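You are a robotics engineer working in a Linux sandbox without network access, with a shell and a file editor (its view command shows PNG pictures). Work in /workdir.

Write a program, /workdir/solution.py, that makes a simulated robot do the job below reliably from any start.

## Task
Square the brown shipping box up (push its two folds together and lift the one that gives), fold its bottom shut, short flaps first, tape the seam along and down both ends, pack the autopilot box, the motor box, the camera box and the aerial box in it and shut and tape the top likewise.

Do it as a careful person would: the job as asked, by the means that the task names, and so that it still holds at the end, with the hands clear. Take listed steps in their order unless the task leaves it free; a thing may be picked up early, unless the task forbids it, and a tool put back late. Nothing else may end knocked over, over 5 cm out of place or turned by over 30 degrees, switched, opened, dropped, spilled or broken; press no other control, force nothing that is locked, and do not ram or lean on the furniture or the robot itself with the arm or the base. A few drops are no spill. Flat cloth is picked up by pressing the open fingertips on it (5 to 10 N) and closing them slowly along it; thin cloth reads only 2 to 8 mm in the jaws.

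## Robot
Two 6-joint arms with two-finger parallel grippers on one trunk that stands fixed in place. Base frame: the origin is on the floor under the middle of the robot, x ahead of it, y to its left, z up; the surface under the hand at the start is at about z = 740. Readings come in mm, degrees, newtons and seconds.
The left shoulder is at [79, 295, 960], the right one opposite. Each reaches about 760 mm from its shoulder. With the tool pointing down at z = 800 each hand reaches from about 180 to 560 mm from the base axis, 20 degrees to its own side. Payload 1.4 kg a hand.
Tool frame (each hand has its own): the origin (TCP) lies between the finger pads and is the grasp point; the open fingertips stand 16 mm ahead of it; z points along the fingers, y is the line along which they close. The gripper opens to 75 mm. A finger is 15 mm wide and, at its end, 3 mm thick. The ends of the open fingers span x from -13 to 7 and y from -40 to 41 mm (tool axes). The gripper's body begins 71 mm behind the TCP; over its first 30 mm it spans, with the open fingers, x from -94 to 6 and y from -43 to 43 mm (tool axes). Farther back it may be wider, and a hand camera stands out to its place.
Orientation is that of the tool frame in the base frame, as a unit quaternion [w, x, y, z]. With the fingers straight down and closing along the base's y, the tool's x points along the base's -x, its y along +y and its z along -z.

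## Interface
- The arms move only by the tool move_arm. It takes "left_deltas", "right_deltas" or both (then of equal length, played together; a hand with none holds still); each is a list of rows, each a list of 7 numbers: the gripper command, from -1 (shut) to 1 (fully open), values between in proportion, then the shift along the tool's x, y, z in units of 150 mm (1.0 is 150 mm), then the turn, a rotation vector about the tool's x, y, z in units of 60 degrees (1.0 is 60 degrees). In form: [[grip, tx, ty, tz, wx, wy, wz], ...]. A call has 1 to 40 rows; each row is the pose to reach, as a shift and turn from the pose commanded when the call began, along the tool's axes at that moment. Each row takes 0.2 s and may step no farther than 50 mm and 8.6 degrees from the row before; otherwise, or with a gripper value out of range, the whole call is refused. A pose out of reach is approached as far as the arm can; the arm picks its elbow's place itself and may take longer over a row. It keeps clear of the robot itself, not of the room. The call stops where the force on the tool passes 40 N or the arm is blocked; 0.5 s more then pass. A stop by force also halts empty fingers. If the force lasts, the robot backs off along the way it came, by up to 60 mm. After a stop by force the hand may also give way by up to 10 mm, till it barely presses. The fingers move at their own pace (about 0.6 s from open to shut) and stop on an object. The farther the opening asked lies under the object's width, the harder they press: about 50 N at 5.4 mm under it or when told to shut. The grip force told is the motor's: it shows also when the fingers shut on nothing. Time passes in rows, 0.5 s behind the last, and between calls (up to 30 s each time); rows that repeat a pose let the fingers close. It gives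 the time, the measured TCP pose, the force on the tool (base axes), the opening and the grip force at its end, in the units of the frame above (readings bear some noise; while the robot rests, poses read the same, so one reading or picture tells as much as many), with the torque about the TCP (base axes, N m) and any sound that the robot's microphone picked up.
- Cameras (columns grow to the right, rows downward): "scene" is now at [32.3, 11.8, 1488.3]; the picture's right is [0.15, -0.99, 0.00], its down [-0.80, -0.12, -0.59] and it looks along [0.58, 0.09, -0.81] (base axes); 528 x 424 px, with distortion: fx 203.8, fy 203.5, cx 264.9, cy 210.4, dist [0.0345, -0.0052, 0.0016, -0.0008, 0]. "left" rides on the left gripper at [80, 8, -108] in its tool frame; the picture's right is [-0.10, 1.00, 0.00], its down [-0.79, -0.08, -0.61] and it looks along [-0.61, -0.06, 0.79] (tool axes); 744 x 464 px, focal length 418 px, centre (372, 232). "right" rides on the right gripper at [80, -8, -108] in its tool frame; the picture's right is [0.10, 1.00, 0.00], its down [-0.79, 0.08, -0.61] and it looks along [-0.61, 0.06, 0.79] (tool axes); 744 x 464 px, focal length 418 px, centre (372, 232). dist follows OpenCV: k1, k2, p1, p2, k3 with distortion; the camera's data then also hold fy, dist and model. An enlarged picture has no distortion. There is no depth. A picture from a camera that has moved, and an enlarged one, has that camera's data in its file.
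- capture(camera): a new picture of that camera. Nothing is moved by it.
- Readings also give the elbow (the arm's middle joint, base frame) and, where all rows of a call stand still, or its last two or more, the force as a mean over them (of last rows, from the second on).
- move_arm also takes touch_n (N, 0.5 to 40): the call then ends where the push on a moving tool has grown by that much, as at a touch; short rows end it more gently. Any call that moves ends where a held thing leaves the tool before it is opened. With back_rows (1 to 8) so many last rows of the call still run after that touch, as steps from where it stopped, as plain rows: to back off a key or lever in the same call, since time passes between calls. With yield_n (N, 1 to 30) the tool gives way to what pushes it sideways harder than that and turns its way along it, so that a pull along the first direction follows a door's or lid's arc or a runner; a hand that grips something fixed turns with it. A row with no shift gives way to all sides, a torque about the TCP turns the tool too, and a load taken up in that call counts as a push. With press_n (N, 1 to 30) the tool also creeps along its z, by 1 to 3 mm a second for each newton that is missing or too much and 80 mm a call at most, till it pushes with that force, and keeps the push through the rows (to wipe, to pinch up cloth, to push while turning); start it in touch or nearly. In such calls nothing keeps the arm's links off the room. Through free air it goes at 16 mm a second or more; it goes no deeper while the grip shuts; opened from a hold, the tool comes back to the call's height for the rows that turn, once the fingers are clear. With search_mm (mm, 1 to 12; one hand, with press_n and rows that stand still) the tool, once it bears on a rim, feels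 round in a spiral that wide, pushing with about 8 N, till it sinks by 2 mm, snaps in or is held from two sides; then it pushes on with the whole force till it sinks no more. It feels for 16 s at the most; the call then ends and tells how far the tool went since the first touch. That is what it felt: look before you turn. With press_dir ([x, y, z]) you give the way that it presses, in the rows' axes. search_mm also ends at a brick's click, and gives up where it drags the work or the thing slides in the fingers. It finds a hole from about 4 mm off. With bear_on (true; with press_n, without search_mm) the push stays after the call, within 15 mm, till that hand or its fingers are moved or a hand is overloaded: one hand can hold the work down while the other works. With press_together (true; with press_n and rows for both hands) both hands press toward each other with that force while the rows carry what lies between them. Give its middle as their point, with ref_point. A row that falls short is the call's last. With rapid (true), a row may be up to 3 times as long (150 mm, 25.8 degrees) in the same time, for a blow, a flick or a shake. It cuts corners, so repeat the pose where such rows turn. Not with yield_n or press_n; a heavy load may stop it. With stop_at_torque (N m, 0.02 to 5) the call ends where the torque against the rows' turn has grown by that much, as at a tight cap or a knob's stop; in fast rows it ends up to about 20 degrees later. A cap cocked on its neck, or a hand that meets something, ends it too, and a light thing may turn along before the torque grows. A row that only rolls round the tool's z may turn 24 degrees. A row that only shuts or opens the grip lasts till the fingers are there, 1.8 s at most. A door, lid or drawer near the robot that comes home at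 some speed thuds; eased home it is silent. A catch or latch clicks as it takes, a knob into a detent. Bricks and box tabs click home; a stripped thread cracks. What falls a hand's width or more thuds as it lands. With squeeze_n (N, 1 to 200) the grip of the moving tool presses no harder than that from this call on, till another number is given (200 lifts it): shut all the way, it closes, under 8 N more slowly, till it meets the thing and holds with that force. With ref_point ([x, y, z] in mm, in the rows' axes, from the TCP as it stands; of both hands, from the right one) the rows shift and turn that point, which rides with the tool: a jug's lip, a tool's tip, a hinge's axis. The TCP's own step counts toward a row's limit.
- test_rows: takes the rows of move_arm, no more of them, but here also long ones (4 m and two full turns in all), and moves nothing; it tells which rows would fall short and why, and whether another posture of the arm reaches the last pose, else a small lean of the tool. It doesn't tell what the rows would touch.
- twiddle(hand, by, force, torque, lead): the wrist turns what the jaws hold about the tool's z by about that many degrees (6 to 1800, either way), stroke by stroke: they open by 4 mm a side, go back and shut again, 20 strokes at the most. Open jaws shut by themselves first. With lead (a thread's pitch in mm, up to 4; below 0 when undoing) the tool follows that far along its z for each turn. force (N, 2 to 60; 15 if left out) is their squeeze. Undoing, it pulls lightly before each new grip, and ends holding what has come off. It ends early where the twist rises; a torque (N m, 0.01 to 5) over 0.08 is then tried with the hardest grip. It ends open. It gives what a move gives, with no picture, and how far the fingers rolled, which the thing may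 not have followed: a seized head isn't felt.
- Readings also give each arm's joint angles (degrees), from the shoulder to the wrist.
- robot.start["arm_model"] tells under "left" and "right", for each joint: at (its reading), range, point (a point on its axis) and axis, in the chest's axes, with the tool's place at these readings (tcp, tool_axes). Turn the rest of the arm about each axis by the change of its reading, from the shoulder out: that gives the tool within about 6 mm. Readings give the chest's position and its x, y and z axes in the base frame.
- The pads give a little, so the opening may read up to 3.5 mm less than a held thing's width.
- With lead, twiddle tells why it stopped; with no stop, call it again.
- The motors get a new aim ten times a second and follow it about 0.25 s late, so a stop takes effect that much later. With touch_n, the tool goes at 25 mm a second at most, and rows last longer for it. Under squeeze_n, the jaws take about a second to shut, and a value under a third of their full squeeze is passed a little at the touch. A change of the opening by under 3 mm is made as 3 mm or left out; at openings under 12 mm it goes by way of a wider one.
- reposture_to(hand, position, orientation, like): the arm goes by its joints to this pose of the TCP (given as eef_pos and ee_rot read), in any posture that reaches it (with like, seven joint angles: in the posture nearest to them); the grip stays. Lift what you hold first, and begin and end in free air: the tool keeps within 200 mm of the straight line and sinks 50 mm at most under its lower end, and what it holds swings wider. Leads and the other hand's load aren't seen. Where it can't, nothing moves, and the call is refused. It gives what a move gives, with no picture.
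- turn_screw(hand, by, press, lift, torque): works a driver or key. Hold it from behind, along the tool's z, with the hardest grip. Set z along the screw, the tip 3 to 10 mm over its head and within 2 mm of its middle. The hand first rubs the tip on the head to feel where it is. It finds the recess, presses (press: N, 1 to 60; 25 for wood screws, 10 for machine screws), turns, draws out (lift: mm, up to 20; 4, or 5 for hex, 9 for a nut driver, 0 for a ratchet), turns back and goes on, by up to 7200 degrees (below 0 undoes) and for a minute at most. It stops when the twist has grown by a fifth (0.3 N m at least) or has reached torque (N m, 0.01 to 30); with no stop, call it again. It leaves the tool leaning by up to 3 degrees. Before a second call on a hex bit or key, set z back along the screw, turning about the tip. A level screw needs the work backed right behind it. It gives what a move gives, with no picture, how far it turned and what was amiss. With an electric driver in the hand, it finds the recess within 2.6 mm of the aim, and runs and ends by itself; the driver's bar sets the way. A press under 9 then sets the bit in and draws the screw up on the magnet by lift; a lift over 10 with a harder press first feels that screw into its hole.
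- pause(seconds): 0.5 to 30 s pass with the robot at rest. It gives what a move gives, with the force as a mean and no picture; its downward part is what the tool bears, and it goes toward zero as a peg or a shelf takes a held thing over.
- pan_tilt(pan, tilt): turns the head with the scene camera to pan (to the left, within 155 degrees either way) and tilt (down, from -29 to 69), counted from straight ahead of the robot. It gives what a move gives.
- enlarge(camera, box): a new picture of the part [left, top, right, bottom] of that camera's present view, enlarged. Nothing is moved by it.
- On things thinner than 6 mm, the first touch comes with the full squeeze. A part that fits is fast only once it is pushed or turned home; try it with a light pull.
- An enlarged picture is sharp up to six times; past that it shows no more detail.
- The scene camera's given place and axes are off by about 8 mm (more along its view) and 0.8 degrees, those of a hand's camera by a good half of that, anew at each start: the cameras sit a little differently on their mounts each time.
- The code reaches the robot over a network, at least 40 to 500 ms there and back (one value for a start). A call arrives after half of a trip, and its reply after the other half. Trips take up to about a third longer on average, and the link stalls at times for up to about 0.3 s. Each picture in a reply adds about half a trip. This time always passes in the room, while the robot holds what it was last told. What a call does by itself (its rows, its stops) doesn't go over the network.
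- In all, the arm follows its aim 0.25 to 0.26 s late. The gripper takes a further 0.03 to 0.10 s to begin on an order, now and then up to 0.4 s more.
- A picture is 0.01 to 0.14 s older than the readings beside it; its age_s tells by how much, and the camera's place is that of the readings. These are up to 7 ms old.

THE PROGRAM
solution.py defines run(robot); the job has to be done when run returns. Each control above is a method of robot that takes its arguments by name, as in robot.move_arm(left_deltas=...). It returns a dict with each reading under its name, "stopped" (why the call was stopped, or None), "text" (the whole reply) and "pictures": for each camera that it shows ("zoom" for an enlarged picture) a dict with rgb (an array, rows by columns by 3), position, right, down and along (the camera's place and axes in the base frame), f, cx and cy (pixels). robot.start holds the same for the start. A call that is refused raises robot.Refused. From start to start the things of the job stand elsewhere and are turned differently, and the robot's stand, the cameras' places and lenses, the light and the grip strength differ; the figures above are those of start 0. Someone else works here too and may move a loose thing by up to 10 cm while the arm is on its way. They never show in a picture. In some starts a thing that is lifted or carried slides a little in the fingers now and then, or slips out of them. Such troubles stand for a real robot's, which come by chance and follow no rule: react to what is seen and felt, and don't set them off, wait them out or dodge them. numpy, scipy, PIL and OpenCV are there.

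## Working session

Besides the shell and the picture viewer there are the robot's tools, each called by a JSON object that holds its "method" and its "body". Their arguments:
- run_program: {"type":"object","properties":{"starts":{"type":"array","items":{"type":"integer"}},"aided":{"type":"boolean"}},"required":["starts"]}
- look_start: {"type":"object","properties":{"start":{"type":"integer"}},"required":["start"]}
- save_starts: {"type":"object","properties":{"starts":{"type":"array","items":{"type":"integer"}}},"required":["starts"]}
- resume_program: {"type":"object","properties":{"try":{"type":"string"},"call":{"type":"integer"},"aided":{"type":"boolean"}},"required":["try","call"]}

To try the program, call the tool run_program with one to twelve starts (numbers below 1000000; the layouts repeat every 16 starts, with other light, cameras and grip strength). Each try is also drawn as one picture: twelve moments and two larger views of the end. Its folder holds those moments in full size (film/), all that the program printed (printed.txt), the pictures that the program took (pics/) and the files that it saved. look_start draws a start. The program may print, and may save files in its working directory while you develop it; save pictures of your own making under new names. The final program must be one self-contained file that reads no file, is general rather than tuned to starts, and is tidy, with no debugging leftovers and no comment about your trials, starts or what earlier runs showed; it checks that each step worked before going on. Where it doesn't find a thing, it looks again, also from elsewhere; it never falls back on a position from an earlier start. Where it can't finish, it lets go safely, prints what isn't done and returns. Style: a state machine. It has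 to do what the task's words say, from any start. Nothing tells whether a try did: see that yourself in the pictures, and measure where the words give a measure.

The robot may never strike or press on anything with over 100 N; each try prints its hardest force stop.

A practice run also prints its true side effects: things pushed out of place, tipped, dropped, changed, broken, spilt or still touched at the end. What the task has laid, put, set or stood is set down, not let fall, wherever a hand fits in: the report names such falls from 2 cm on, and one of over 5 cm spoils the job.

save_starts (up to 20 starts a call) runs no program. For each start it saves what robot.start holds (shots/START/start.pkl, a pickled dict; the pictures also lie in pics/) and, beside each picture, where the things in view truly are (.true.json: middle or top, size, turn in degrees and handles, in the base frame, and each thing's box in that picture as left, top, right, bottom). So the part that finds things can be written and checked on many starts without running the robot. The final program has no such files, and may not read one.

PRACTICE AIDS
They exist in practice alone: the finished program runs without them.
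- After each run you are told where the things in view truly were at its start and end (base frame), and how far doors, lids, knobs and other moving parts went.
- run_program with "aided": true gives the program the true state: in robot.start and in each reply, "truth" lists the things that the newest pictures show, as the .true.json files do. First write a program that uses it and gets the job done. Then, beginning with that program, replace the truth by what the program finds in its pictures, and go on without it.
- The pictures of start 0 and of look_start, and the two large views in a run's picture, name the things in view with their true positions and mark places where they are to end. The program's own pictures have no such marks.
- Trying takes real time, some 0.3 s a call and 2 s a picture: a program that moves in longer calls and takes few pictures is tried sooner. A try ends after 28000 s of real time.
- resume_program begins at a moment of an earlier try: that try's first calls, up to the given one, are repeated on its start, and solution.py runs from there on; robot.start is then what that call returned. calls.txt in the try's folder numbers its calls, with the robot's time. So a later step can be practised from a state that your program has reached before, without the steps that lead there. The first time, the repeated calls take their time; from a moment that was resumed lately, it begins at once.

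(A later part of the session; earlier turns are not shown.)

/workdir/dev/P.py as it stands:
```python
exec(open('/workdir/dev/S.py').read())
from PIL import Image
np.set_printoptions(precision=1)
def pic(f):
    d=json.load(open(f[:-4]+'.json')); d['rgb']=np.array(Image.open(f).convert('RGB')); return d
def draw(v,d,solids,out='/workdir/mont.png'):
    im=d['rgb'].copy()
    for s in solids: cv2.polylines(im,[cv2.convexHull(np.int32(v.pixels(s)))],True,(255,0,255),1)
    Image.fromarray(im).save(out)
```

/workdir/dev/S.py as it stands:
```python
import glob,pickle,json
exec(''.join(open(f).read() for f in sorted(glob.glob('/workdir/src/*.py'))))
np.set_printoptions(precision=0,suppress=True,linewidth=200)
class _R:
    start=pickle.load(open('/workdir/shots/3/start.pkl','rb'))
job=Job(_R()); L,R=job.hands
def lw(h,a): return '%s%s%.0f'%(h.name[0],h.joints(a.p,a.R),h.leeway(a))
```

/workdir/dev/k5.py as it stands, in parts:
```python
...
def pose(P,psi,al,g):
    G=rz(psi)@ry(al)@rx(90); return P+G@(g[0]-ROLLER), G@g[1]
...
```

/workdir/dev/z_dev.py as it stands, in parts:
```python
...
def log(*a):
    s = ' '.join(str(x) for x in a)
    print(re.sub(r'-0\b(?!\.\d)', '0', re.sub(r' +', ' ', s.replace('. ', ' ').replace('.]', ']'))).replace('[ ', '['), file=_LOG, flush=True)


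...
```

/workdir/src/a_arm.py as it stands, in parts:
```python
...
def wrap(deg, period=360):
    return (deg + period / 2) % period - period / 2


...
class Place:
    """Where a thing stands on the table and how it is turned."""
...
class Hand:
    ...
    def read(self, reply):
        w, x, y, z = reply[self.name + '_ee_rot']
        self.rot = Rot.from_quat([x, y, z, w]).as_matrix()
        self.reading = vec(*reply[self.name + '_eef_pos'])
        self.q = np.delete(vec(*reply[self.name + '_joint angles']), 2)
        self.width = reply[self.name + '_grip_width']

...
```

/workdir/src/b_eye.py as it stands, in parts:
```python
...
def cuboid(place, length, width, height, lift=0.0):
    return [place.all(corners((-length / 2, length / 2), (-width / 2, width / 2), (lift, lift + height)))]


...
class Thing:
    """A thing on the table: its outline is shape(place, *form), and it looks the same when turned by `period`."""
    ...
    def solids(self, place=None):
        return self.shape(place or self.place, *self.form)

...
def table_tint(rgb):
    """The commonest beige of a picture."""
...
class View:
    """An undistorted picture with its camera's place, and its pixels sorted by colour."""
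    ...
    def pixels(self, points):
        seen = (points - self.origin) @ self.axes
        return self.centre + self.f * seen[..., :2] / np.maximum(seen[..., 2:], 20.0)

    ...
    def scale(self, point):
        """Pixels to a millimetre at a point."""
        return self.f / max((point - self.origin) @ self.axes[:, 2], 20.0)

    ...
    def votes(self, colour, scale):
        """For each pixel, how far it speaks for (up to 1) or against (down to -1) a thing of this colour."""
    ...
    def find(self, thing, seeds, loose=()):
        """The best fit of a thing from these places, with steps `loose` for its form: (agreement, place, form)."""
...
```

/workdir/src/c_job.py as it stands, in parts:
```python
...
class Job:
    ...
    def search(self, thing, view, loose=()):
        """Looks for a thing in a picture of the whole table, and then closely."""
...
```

View /workdir/mont.png

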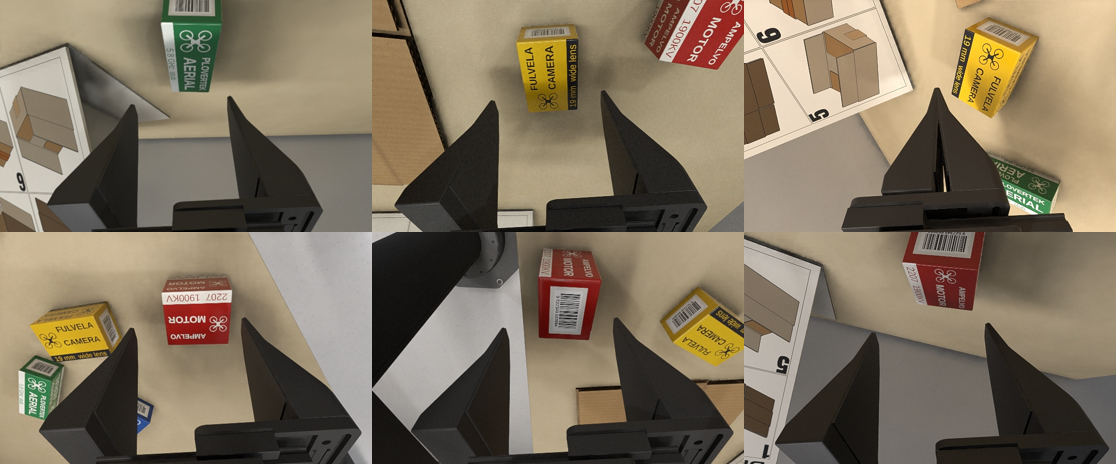

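```bash
cd /workdir && cat > /tmp/hv.py <<'E'
exec(open('/workdir/dev/P.py').read())
import re,sys
cases=[]
for s in (0,1,2,3,5,6,7,9,10,12,13,15):
    D='/workdir/runs/067_start%d/'%s
    fs=sorted(glob.glob(D+'pics/*_left.png'))[1:]
    Ls=open(D+'log.txt').read().splitlines(); last={}; k=0; seen=set()
    for l in Ls:
        m=re.match(r' see #\d+ (\w+) ok .*?\] \((\S+) (\S+) (\S+)\).*err\((\S+) (\S+) (\S+)\)',l)
        if m: v=list(map(float,m.groups()[1:])); last[m[1]]=(Place(*v[:3]),Place(v[0]-v[3],v[1]-v[4],v[2]-v[5]))
        m=re.match(r' hand #\d+ (\w+)',l)
        if m:
            key=(m[1],round(last[m[1]][1].x/9))
            if key not in seen and not (s==7 and k): cases.append((s,fs[k],fs[0],m[1],*last[m[1]]))
            seen.add(key); k+=1
ims=[]
for s,f,f0,name,pl,tr in cases:
    it=next(t for t in job.loose if t.name==name); d=pic(f); v=View(d,table_tint(pic(f0)['rgb']))
    if hasattr(v,'hide_fingers'): v.hide_fingers()
    seen=Thing(it.name,it.colour,cuboid,it.form+(0.,))
    a,p,fo=v.find(seen,[pl],(0,0,0,6)); a0,p0,_=v.find(it,[pl])
    print(s,name[:3],'free %.2f (%.0f %.0f %.0f) dz%.0f  fixed %.2f (%.0f %.0f %.0f)'%(a,p.x-tr.x,p.y-tr.y,wrap(p.yaw-tr.yaw,180),fo[3],a0,p0.x-tr.x,p0.y-tr.y,wrap(p0.yaw-tr.yaw,180)),end=' |' if len(ims)%2==0 else '\n')
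    c=np.int32(v.pixels(it.solids(p0)[0]).mean(axis=0)); vo=v.votes(it.colour,v.scale(pl.p))
    A_,B_=d['rgb'].copy(),np.dstack([(vo*100+128).astype(np.uint8)]*3)
    for im in (A_,B_):
        cv2.polylines(im,[cv2.convexHull(np.int32(v.pixels(cuboid(p,*fo)[0])))],True,(255,0,255),2)
    ims.append((abs(fo[3]),np.vstack([cv2.resize(cv2.getRectSubPix(im,(260,260),(float(c[0]),float(c[1]))),(170,170)) for im in (A_,B_)])))
ims=[i for _,i in sorted(ims,key=lambda x:-x[0])][:14]
Image.fromarray(np.vstack([np.hstack(ims[:7]),np.hstack(ims[7:14])])).save('/workdir/mont.png')
E
python3 /tmp/hv.py
```

```text
0 aut free 0.97 (-17 -4 3) dz7  fixed 0.90 (-8 -3 4) |0 cam free 0.91 (10 4 2) dz-16  fixed 0.90 (-8 -9 2)
0 cam free 0.98 (-1 4 0) dz-13  fixed 1.00 (-15 -10 0) |1 aer free 0.98 (10 -13 1) dz5  fixed 0.94 (13 -13 2)
1 cam free 0.95 (0 -30 -3) dz-11  fixed 0.92 (-2 -22 -6) |1 aut free 0.95 (-10 -24 -1) dz4  fixed 0.90 (-9 -27 -1)
1 mot free 0.88 (-15 -10 5) dz24  fixed 0.69 (-21 -28 17) |2 mot free 0.90 (18 8 2) dz-23  fixed 0.88 (9 2 2)
2 aut free 0.97 (-1 -2 2) dz3  fixed 0.93 (2 -2 2) |2 aer free 0.99 (3 -3 2) dz10  fixed 0.91 (2 -3 2)
2 cam free 0.99 (12 1 3) dz-13  fixed 0.96 (8 -2 2) |3 aut free 0.97 (2 -10 -3) dz-3  fixed 0.96 (1 -10 -2)
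3 cam free 0.94 (18 2 -4) dz-17  fixed 0.88 (13 1 -2) |3 aer free 0.99 (-2 3 -1) dz-7  fixed 0.97 (-3 3 -1)
5 aut free 0.94 (-1 11 3) dz-5  fixed 0.93 (-2 10 4) |5 mot free 0.97 (4 4 2) dz-12  fixed 0.92 (-17 4 -8)
5 cam free 0.98 (-5 7 3) dz-5  fixed 0.98 (-7 11 4) |6 cam free 0.94 (18 26 -5) dz-28  fixed 0.86 (12 17 -4)
6 mot free 0.99 (5 -7 -6) dz-3  fixed 0.97 (6 -6 -5) |6 mot free 0.98 (4 -6 -4) dz-4  fixed 0.97 (3 -3 -3)
6 aer free 0.99 (13 -4 -2) dz-4  fixed 0.98 (7 -2 -4) |6 aut free 0.98 (2 -16 -2) dz-1  fixed 0.98 (2 -16 -2)
7 mot free 0.84 (7 18 69) dz-21  fixed 0.84 (1 10 87) |9 aer free 0.93 (6 -2 -4) dz-8  fixed 0.94 (4 -2 -2)
9 aut free 0.98 (-5 1 -2) dz-0  fixed 0.98 (-5 1 -3) |9 cam free 0.92 (6 12 -1) dz-8  fixed 0.90 (4 11 -1)
9 mot free 0.97 (-1 1 -2) dz3  fixed 0.93 (-1 1 -2) |10 aut free 0.89 (11 -5 -0) dz-11  fixed 0.91 (8 -3 -0)
10 aer free 0.97 (4 -4 -2) dz-5  fixed 0.97 (-1 -4 -3) |10 cam free 0.94 (18 -10 -1) dz-23  fixed 0.87 (8 -6 -1)
12 aer free 0.90 (-10 -8 1) dz12  fixed 0.97 (3 -14 0) |13 aer free 0.98 (-0 4 -0) dz-6  fixed 0.97 (-3 3 -1)
13 cam free 0.98 (-2 5 -0) dz-4  fixed 0.96 (-5 8 -2) |13 mot free 0.96 (5 2 -2) dz-14  fixed 0.88 (-1 -1 -3)
15 aut free 0.99 (1 7 -0) dz-2  fixed 0.98 (-0 8 -0) |15 cam free 0.96 (18 10 4) dz-31  fixed 0.83 (1 7 -8)
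```

View /workdir/mont.png

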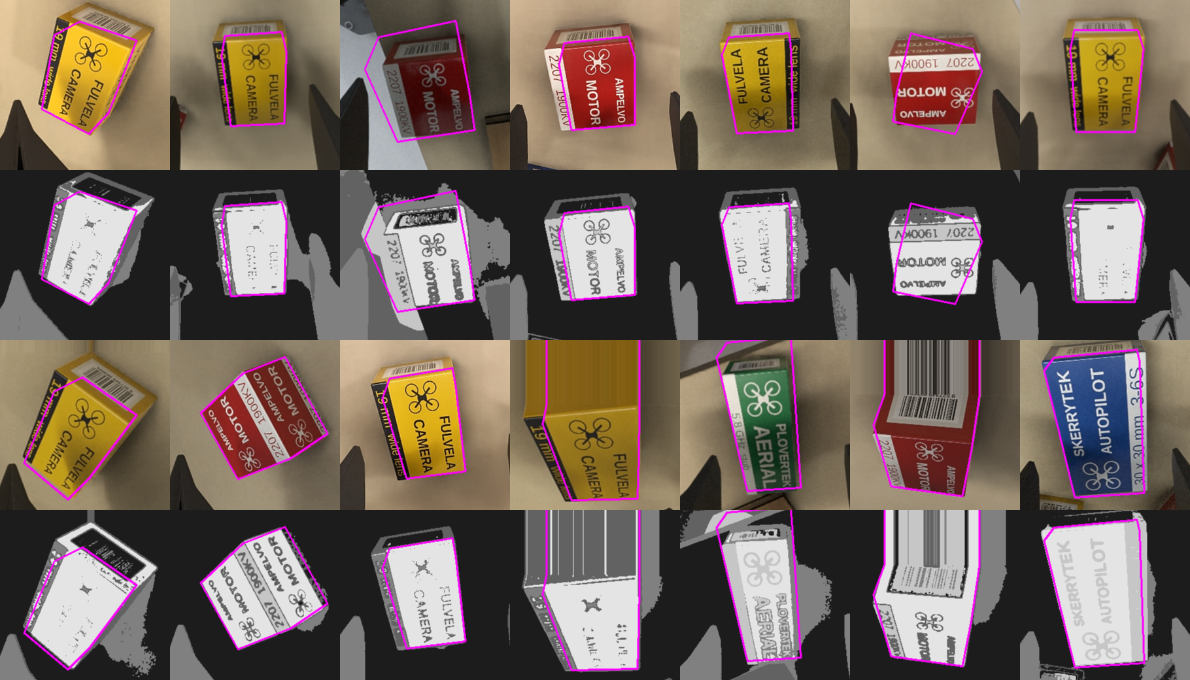

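```bash
cd /workdir && for s in 0 1 2 5 13; do echo "## $s"; grep "cal " runs/067_start$s/log.txt | cut -c1-200; awk '/== short_flaps/{n++} n==1' runs/067_start$s/log.txt | head -8 | cut -c1-170 | sed 's/np.float64//g; s/\(\.[0-9]\)[0-9]*/\1/g'; done
```

```text
## 0
 cal 8 shift [-5 6.5 2.5] twist [0 0.2 0.1] off [1.1 -0.3 0.2] [-0.2 -0.8 -0.6] res [-3 2 -1 -2 6 -6 -3 0 -2 2 -1 1 1 2 4 1]
== short_flaps #126 t198
 .withdraw:793 #127 t199 L[306 413 997] e[0 -1 -1] r0 F[2 -1 2] w0 R[305 -413 996] e[0 2 -1] r0 F[1 0 1] w0 
 see #128 shipping ok [0.9] (452 -29 270) [177 0 0 0] err(-2 -1 -2) leftW=89
 .short_flaps:1377 #129 t203 L[446 128 975] e[0 -1 0] r0 F[-3 0 -1] w0 R[450 -187 975] e[2 1 0] r0 F[-4 1 -1] w0 
 see #130 shipping ok [0.9] (452 -29 270) [177 0 0 0] err(-2 -1 -2) leftW=89
 .short_flaps:1378 #131 t204 L[446 95 973] e[-1 -2 2] r0 F[-1 2 -1] w0 R[449 -155 969] e[1 1 -2] r1 F[3 -2 1] w0 
 .short_flaps:1380 #135 t210 L[464 44 901] e[17 -4 38] r6 F[0 1 12] w0 R[460 -96 900] e[12 11 37] r7 F[-2 -2 16] w0 
 depths [(16.2), (16.5)]
## 1
 cal 8 shift [-1.9 -2.4 6.5] twist [-0.1 -0.2 0.6] off [0.1 0.8 -1.1] [0.3 -0.4 0.1] res [1 -1 0 -1 0 -5 -2 1 7 0 1 1 -7 4 0 0]
== short_flaps #169 t273
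 .withdraw:793 #170 t274 L[303 416 996] e[-2 1 -1] r0 F[2 1 1] w0 R[306 -415 997] e[1 -1 -1] r1 F[1 0 2] w0 
 see #171 shipping ok [0.8] (446 -20 268) [177 0 0 0] err(-1 -3 -1) leftW=89 left_b=5
 .short_flaps:1377 #172 t279 L[448 140 974] e[1 2 -1] r0 F[-3 0 -1] w0 R[437 -179 970] e[1 -1 -5] r1 F[-4 1 -1] w0 
 see #173 shipping ok [0.8] (446 -20 268) [177 0 0 0] err(-1 -3 -1) leftW=89 left_b=5
 .short_flaps:1378 #174 t280 L[446 107 969] e[0 1 -2] r0 F[0 1 0] w0 R[439 -145 965] e[2 1 -6] r2 F[-1 -2 0] w0 
 .short_flaps:1380 #178 t286 L[442 61 869] e[-2 3 6] r1 F[0 -4 1] w0 R[449 -89 899] e[10 9 36] r6 F[-4 -3 14] w0 
 depths [(48.5), (17.3)]
## 2
 cal 8 shift [3.2 -5.2 -0.9] twist [-0.4 -0.1 0.2] off [0.1 2.9 -0.1] [-0.6 -1.8 0.2] res [1 -2 0 -1 1 -2 -1 1 3 0 -1 -1 -1 4 -1 1]
== short_flaps #149 t238
 .withdraw:793 #150 t240 L[305 418 998] e[0 0 0] r0 F[1 -1 1] w0 R[305 -416 999] e[0 0 0] r0 F[2 0 1] w0 
 see #151 shipping ok [0.8] (436 -22 268) [177 0 0 0] err(-2 1 2) leftW=92 left_b=5
 .short_flaps:1377 #152 t244 L[437 135 976] e[1 -1 1] r0 F[0 0 1] w0 R[425 -180 973] e[-1 0 -2] r0 F[1 -1 1] w0 
 see #153 shipping ok [0.8] (436 -22 268) [177 0 0 0] err(-2 1 2) leftW=92 left_b=5
 .short_flaps:1378 #154 t245 L[434 103 970] e[-1 -1 -1] r0 F[0 1 1] w0 R[425 -147 966] e[-2 1 -5] r1 F[3 -1 0] w0 
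 .short_flaps:1380 #158 t251 L[441 48 899] e[7 -8 36] r5 F[-3 2 15] w0 R[439 -100 876] e[11 0 13] r3 F[0 2 3] w0 
 depths [(17.7), (41.3)]
## 5
 cal 8 shift [-7.6 -0.5 1.7] twist [0.1 1.1 0 ] off [1.1 -1.1 0.2] [0.1 1.2 -0.5] res [2 -3 1 -1 1 1 0 -1 -2 -1 -1 -1 -2 5 2 2]
== short_flaps #188 t293
 .withdraw:793 #189 t294 L[304 414 999] e[-2 1 1] r0 F[1 1 1] w0 R[304 -415 998] e[-1 -2 1] r0 F[2 -1 1] w0 
 see #190 shipping ok [0.8] (358 -17 255) [177 0 0 0] err(-6 1 1) leftW=90
 .short_flaps:1377 #191 t300 L[397 138 975] e[2 1 0] r0 F[-4 -1 -2] w0 R[311 -168 975] e[1 0 0] r0 F[0 -2 0] w0 
 see #192 shipping ok [0.8] (357 -17 255) [177 0 0 0] err(-7 1 1) leftW=90
 .short_flaps:1378 #193 t300 L[385 107 972] e[-1 1 1] r0 F[3 2 2] w0 R[320 -136 966] e[1 1 -5] r0 F[0 -1 2] w0 
 .short_flaps:1380 #197 t307 L[384 40 898] e[10 -20 35] r7 F[-1 4 18] w0 R[337 -94 877] e[5 -3 13] r1 F[2 1 2] w0 
 depths [(19.0), (40.2)]
## 13
 cal 8 shift [0.2 -1.3 -2 ] twist [0 0.1 -0.4] off [-0.3 0.4 0.7] [0.3 -0.1 -0.3] res [2 1 1 -1 -3 1 -2 -1 -2 0 -2 0 3 -2 3 3]
== short_flaps #132 t205
 .withdraw:793 #133 t206 L[304 415 1001] e[-1 1 2] r0 F[2 0 1] w0 R[304 -413 997] e[-2 1 -1] r0 F[2 0 0] w0 
 see #134 shipping ok [0.8] (453 -29 269) [177 0 0 0] err(-2 -3 -4) leftW=86
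 .short_flaps:1377 #135 t211 L[449 131 973] e[0 2 -2] r1 F[-4 1 0] w0 R[444 -186 972] e[-2 1 -3] r1 F[-3 0 0] w0 
 see #136 shipping ok [0.8] (453 -29 269) [177 0 0 0] err(-2 -3 -4) leftW=86
 .short_flaps:1378 #137 t212 L[449 98 970] e[0 0 -1] r0 F[2 0 2] w0 R[446 -154 966] e[-1 0 -5] r1 F[4 0 1] w0 
 .short_flaps:1380 #141 t218 L[458 39 896] e[10 -11 33] r6 F[-3 2 12] w0 R[452 -109 871] e[5 -3 7] r2 F[2 3 3] w0 
 depths [(20.6), (47.5)]
```

```bash
cd /workdir && cat > dev/lg.py <<'E'
# lg.py RUN FROM TO : log lines between calls, compact
import sys,re
L=open('/workdir/runs/%s/log.txt'%sys.argv[1]).read().splitlines(); a,b=int(sys.argv[2]),int(sys.argv[3]); n=0
for l in L:
    m=re.search(r'#(\d+)',l); n=int(m[1]) if m else n
    if a<=n<=b and not l.startswith(' .withdraw') and not l.startswith(' .relax'):
        l=re.sub(r'np.float64|dict_values','',l); l=re.sub(r'(\.\d\d)\d+',r'\1',l); l=re.sub(r' t\d+','',l); l=re.sub(r'; the commanded pose.*','',l); l=re.sub(r':\d+ #',' #',l); l=l.replace(' w0 ',' ').replace("'centre': ",'').replace('.0,',',')
        print(l[:170].rstrip())
E
grep -n "^==\|^!!" runs/067_start2/log.txt | tail -12 | cut -c1-150; python3 dev/lg.py 067_start2 238 280
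```

```text
215:!! Trouble a short flap was not creased [('short_flaps', 1387)]
216:== let_go #221 t366
220:== short_flaps #224 t370
230:== ready_gun #236 t393
244:== ready_gun #253 t420
247:== swivel #255 t422
255:== swivel #266 t441
259:!! Trouble a move was stopped: stopped in row 5 (left hand): the held thing left the tool; the commanded pose is now the measured one [('swivel', 
260:== let_go #270 t448
264:== swivel #273 t452
268:!! Trouble the shipping box is not to be seen [('swivel', 1355), ('find_box', 857), ('locate', 852)]
269:== end #277 t456
 see #238 tape ok [0.89] (458 -631 14)
 see #240 tape ok [0.89] (458 -631 14)
 .take_gun #241 R[403 -663 811] e[3 -1 3] r1 F[1 -2 1] w60
 see #242 tape ok [0.89] (457 -631 15) err(-1 -4 5)
 .take_gun #245 R[420 -655 751] e[-5 1 -3] r1 F[-3 5 1] w60
 .take_gun #247 R[425 -657 753] e[0 -1 -1] r0 F[0 0 1] w22
 .take_gun #248 R[430 -658 797] e[5 -1 3] r0 F[0 0 -5] w22
 .leave_gun #249 R[464 -469 794] e[0 6 -1] r1 F[-3 1 -5] w22
 .leave_gun #251 R[469 -476 759] e[5 -2 5] r1 F[-1 1 -3] w22
 .leave_gun #252 R[447 -505 817] e[0 -6 -1] r0 F[-1 1 -2] w60
== ready_gun #253
 see #255 tape ok [0.88] (471 -435 57)
== swivel #255
 see #257 shipping ok [0.89] (430 -16 265) [177 90 0 0] err(0 -1 0) leftW=89 left_b=92 right_b=98
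 .slide #258 L[358 10 1015] e[1 0 0] r0 F[0 0 0] w50
 see #259 shipping ok [0.89] (430 -15 265) [177 90 0 0] err(0 0 0) front_t=4 leftW=89 left_b=92 right_b=98
 .slide #260 L[356 10 957] e[-1 0 -3] r1 F[2 -1 2] w50
 .slide #263 L[397 -105 972] e[4 -3 12] r2 F[-1 1 1] w2
 .slide #266 L[390 -97 1004] e[-3 6 -11] r2 F[-2 3 -1] w46
== swivel #266
 see #269 shipping NO [0.62, 0.0] (450 -50 -33) [177 90 0 0] front_b=-3 leftW=87 left_b=92
!! Trouble a move was stopped: stopped in row 5 (left hand): the held thing left the tool
== let_go #270
 .draw_back #272 L[234 465 1048] e[1 1 -3] r1 F[-2 -1 -2]
 .draw_back #273 R[198 -495 1048] e[1 0 -2] r0 F[-1 2 -2]
== swivel #273
 see #275 shipping NO [0.63, 0.0] (450 -50 -33) [177 90 0 0]
!! Trouble the shipping box is not to be seen [('swivel', 1355), ('find_box', 857), ('locate', 852)]
== end #277
```

View /workdir/runs/067_start2/film.png

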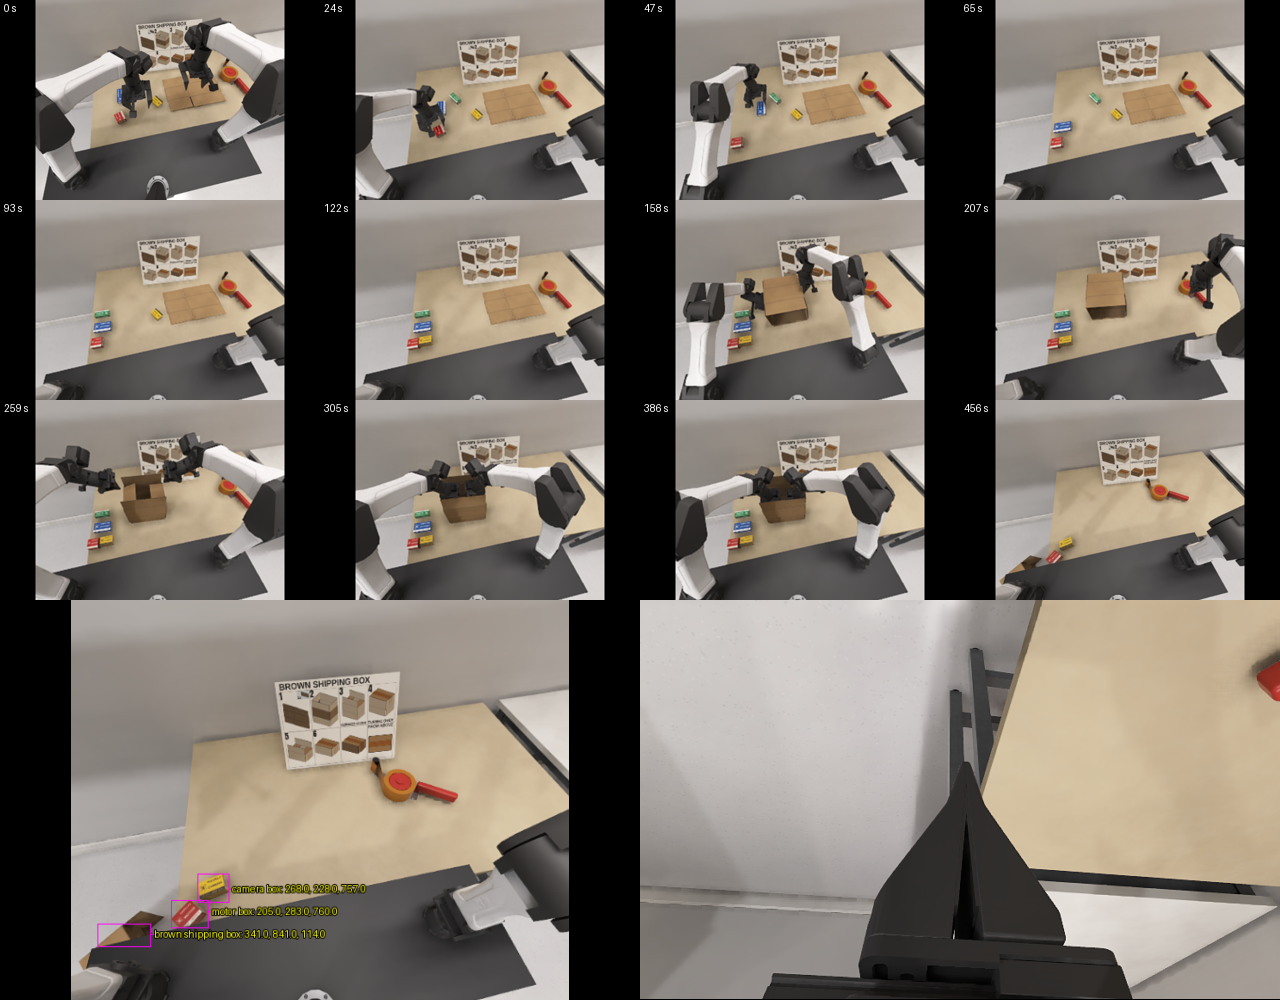

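```bash
cd /workdir && for s in 0 1 2 3 5 9 12 13; do echo "## $s"; n=$(grep -m1 "== overbend" runs/067_start$s/log.txt | sed 's/.*#\([0-9]*\).*/\1/'); python3 dev/lg.py 067_start$s $((n-1)) $((n+22)) | grep -v "^==\|draw_back\|outlines" | awk '/see .*shipping/{k++} k<4' | sed -n '1p;5,20p' | grep -v "snap.*zzz" | cut -c1-135 | awk '!/^ .overbend #[0-9]* R/' | head -7; done
```

```text
## 0
 see #90 shipping ok [0.93] (462 -28 271) [43 76] err(-2 1 -1)
 .overbend #94 L[375 -32 739] e[1 -2 5] r1 F[-3 3 7]
 .overbend #95 L[372 -31 736] e[-2 -1 -3] r1 F[-1 0 9]
 snap #98 leftW=135 {[493, -37, 742.0], 'yaw': -94, 'tilt': 0}
 snap #102 leftW=135 {[493, -37, 742.0], 'yaw': -94, 'tilt': 0}
 .overbend #104 L[312 -33 790] e[0 -2 0] r0 F[2 -2 -3] R[439 -210 883] e[-1 0 -1] r0 F[5 1 0]
 see #107 shipping ok [0.94] (491 -32 265) [90 76] err(-1 5 -1) leftW=92
## 1
 see #127 shipping ok [0.89] (473 -18 269) [42 76] err(2 4 -1)
 .overbend #134 L[397 -32 762] e[12 -15 28] r6 F[-6 3 14]
 .overbend #135 L[381 -16 757] e[-4 1 -5] r1 F[2 -6 9]
 snap #138 back_b=-3 leftW=135 left_b=6 {[514, -32, 742.0], 'yaw': -101, 'tilt': 0}
 snap #142 leftW=135 left_b=6 {[514, -31, 742.0], 'yaw': -101, 'tilt': 0}
 .overbend #144 L[319 -2 773] e[-4 16 -17] r4 F[2 -1 -4] R[443 -202 885] e[-3 -3 0] r1 F[0 0 -1]
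 see #147 shipping ok [0.88] (509 -29 259) [90 76] err(-2 1 0) leftW=91 left_b=6
## 2
 see #111 shipping ok [0.94] (466 -28 271) [44 76] err(-4 1 0)
 .overbend #115 L[387 -41 753] e[9 -12 19] r4 F[-4 2 9]
 .overbend #116 L[377 -31 750] e[-2 -2 -3] r1 F[2 -3 7]
 snap #119 back_b=-3 leftW=135 left_b=6 {[501, -38, 743.0], 'yaw': -97, 'tilt': 2}
 snap #123 leftW=135 left_b=5 {[501, -38, 742.0], 'yaw': -97, 'tilt': 0}
 .overbend #125 L[317 -29 789] e[1 0 -1] r0 F[2 -2 -3] R[443 -211 883] e[0 -1 -2] r0 F[2 0 0]
 see #128 shipping ok [0.88] (501 -37 264) [91 76] err(-1 1 1) leftW=92 left_b=5
## 3
 see #97 shipping ok [0.92] (469 -23 271) [45 76] err(0 4 0)
 .overbend #102 L[386 -30 743] e[4 -6 9] r2 F[-2 3 7]
 .overbend #103 L[388 -33 749] e[0 0 0] r0 F[-1 0 0] STOP stopped in row 3 (left hand): the arm was blocked
!! Trouble a move was stopped: stopped in row 3 (left hand): the arm was blocked
 see #110 shipping ok [0.92] (506 -36 262) [41 76] err(0 4 0)
 .overbend #111 L[367 -15 790] e[0 0 0] r0 F[-2 2 2] R[440 -288 830] e[-3 0 2] r0 F[-4 0 0]
## 5
 see #150 shipping ok [0.92] (465 -25 269) [42 76] err(-4 4 -1)
 .overbend #155 L[375 -22 731] e[-2 2 -3] r1 F[-1 1 4]
 .overbend #156 L[377 -22 728] e[0 2 -3] r1 F[-2 2 13]
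 snap #159 leftW=135 {[489, -36, 742.0], 'yaw': -95, 'tilt': 0}
 snap #163 leftW=135 {[489, -35, 742.0], 'yaw': -95, 'tilt': 0}
 .overbend #165 L[315 -26 792] e[0 -2 2] r0 F[1 -1 0] R[438 -205 881] e[-1 1 -4] r1 F[3 1 -1]
 see #168 shipping ok [0.89] (486 -29 266) [90 76] err(-3 7 1) leftW=92
## 9
 see #107 shipping ok [0.94] (470 -37 268) [45 76] err(1 4 -1)
 .overbend #112 L[383 -36 737] e[1 -2 3] r0 F[-2 2 5]
 .overbend #113 L[386 -39 740] e[0 0 0] r0 F[0 0 0] STOP stopped in row 3 (left hand): the arm was blocked
!! Trouble a move was stopped: stopped in row 3 (left hand): the arm was blocked
 see #120 shipping ok [0.94] (501 -48 261) [40 76] err(-1 4 0)
 .overbend #121 L[360 -27 791] e[-2 -1 1] r0 F[-3 2 0] R[431 -302 830] e[-4 -1 2] r1 F[-3 0 -1]
## 12
 see #65 shipping ok [0.83] (467 -28 268) [44 76] err(-1 4 -1)
 .overbend #72 L[386 -34 752] e[7 -9 18] r4 F[-3 3 10]
 .overbend #73 L[375 -25 749] e[-3 0 -3] r1 F[3 -3 6]
 snap #76 leftW=135 {[501, -41, 742.0], 'yaw': -101, 'tilt': 0}
 snap #80 leftW=135 {[501, -40, 742.0], 'yaw': -101, 'tilt': 0}
 .overbend #82 L[314 -19 786] e[-2 4 -4] r1 F[3 -1 -3] R[433 -210 880] e[-4 -2 -4] r1 F[0 -1 -2]
 see #85 shipping ok [0.79, 0.79] (488 -24 349) [42 76] err(-13 16 -90) leftW=92
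## 13
 see #93 shipping ok [0.91] (457 -17 272) [42 76] err(-2 -1 -1)
 .overbend #98 L[370 -21 735] e[1 0 1] r1 F[-2 2 4]
 .overbend #99 L[369 -17 731] e[0 4 -3] r1 F[-2 3 15]
 snap #102 leftW=135 {[488, -24, 742.0], 'yaw': -95, 'tilt': 0}
 snap #106 leftW=135 {[488, -24, 742.0], 'yaw': -95, 'tilt': 0}
 .overbend #108 L[307 -26 791] e[0 -2 1] r0 F[2 -2 -2] R[437 -201 882] e[-3 -2 -3] r1 F[0 0 -2]
 see #111 shipping ok [0.86] (487 -21 266) [91 76] err(-2 3 1) leftW=92
```

```bash
cd /workdir; wc src/*.py dev/*.py
```

```text
   449   2581  18989 src/a_arm.py
   256   1597  13319 src/b_eye.py
   518   3311  27556 src/c_job.py
   462   2532  22892 src/d_job.py
    77    384   3652 src/e_main.py
     9     21    404 dev/P.py
     7     17    338 dev/S.py
   107    537   3139 dev/base.py
    19     41   1142 dev/cam.py
    22     54   1574 dev/col.py
   108    487   4395 dev/dbg.py
    90    380   3511 dev/dbg_old.py
    76    332   4649 dev/dry.py
    40    192   2632 dev/e1.py
    22     74   1242 dev/e10.py
    34    109   2397 dev/e11.py
    34    139   2724 dev/e12.py
    13     65    890 dev/e13.py
    22     73   1346 dev/e14.py
    18     74   1444 dev/e15.py
    18     56   1336 dev/e16.py
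    26     91   1695 dev/e17.py
    23     94   1910 dev/e18.py
    29     86   1664 dev/e2.py
    43    123   2674 dev/e20.py
    27    109   2271 dev/e21.py
    15     67    977 dev/e22.py
    38    235   2347 dev/e3.py
    40    194   2749 dev/e4.py
    21     67   1445 dev/e5.py
    19     60   1146 dev/e6.py
    26     74   1545 dev/e7.py
    18     68   1097 dev/e8.py
    17     61    813 dev/e9.py
    10     31    574 dev/ed.py
    33    130   1928 dev/fake.py
    30    112   1568 dev/fit1.py
    11     45    479 dev/fit2.py
    21     51    891 dev/k1.py
    12     36    522 dev/k2.py
    14     48    753 dev/k3.py
    12     45    635 dev/k4.py
    28     77   1227 dev/k5.py
    18     47    769 dev/kin0.py
    11     27    422 dev/kp.py
     7     43    501 dev/lay.py
     8     53    608 dev/lg.py
    12     50    635 dev/mont.py
   173    991   7599 dev/rig.py
    93    516   4022 dev/rig_old.py
    10     21    535 dev/sk.py
     7     39    446 dev/st.py
    18     59    773 dev/t1.py
    23     49   1541 dev/v1.py
   168   1082   9223 dev/z_dev.py
  3462  17937 177555 total
```

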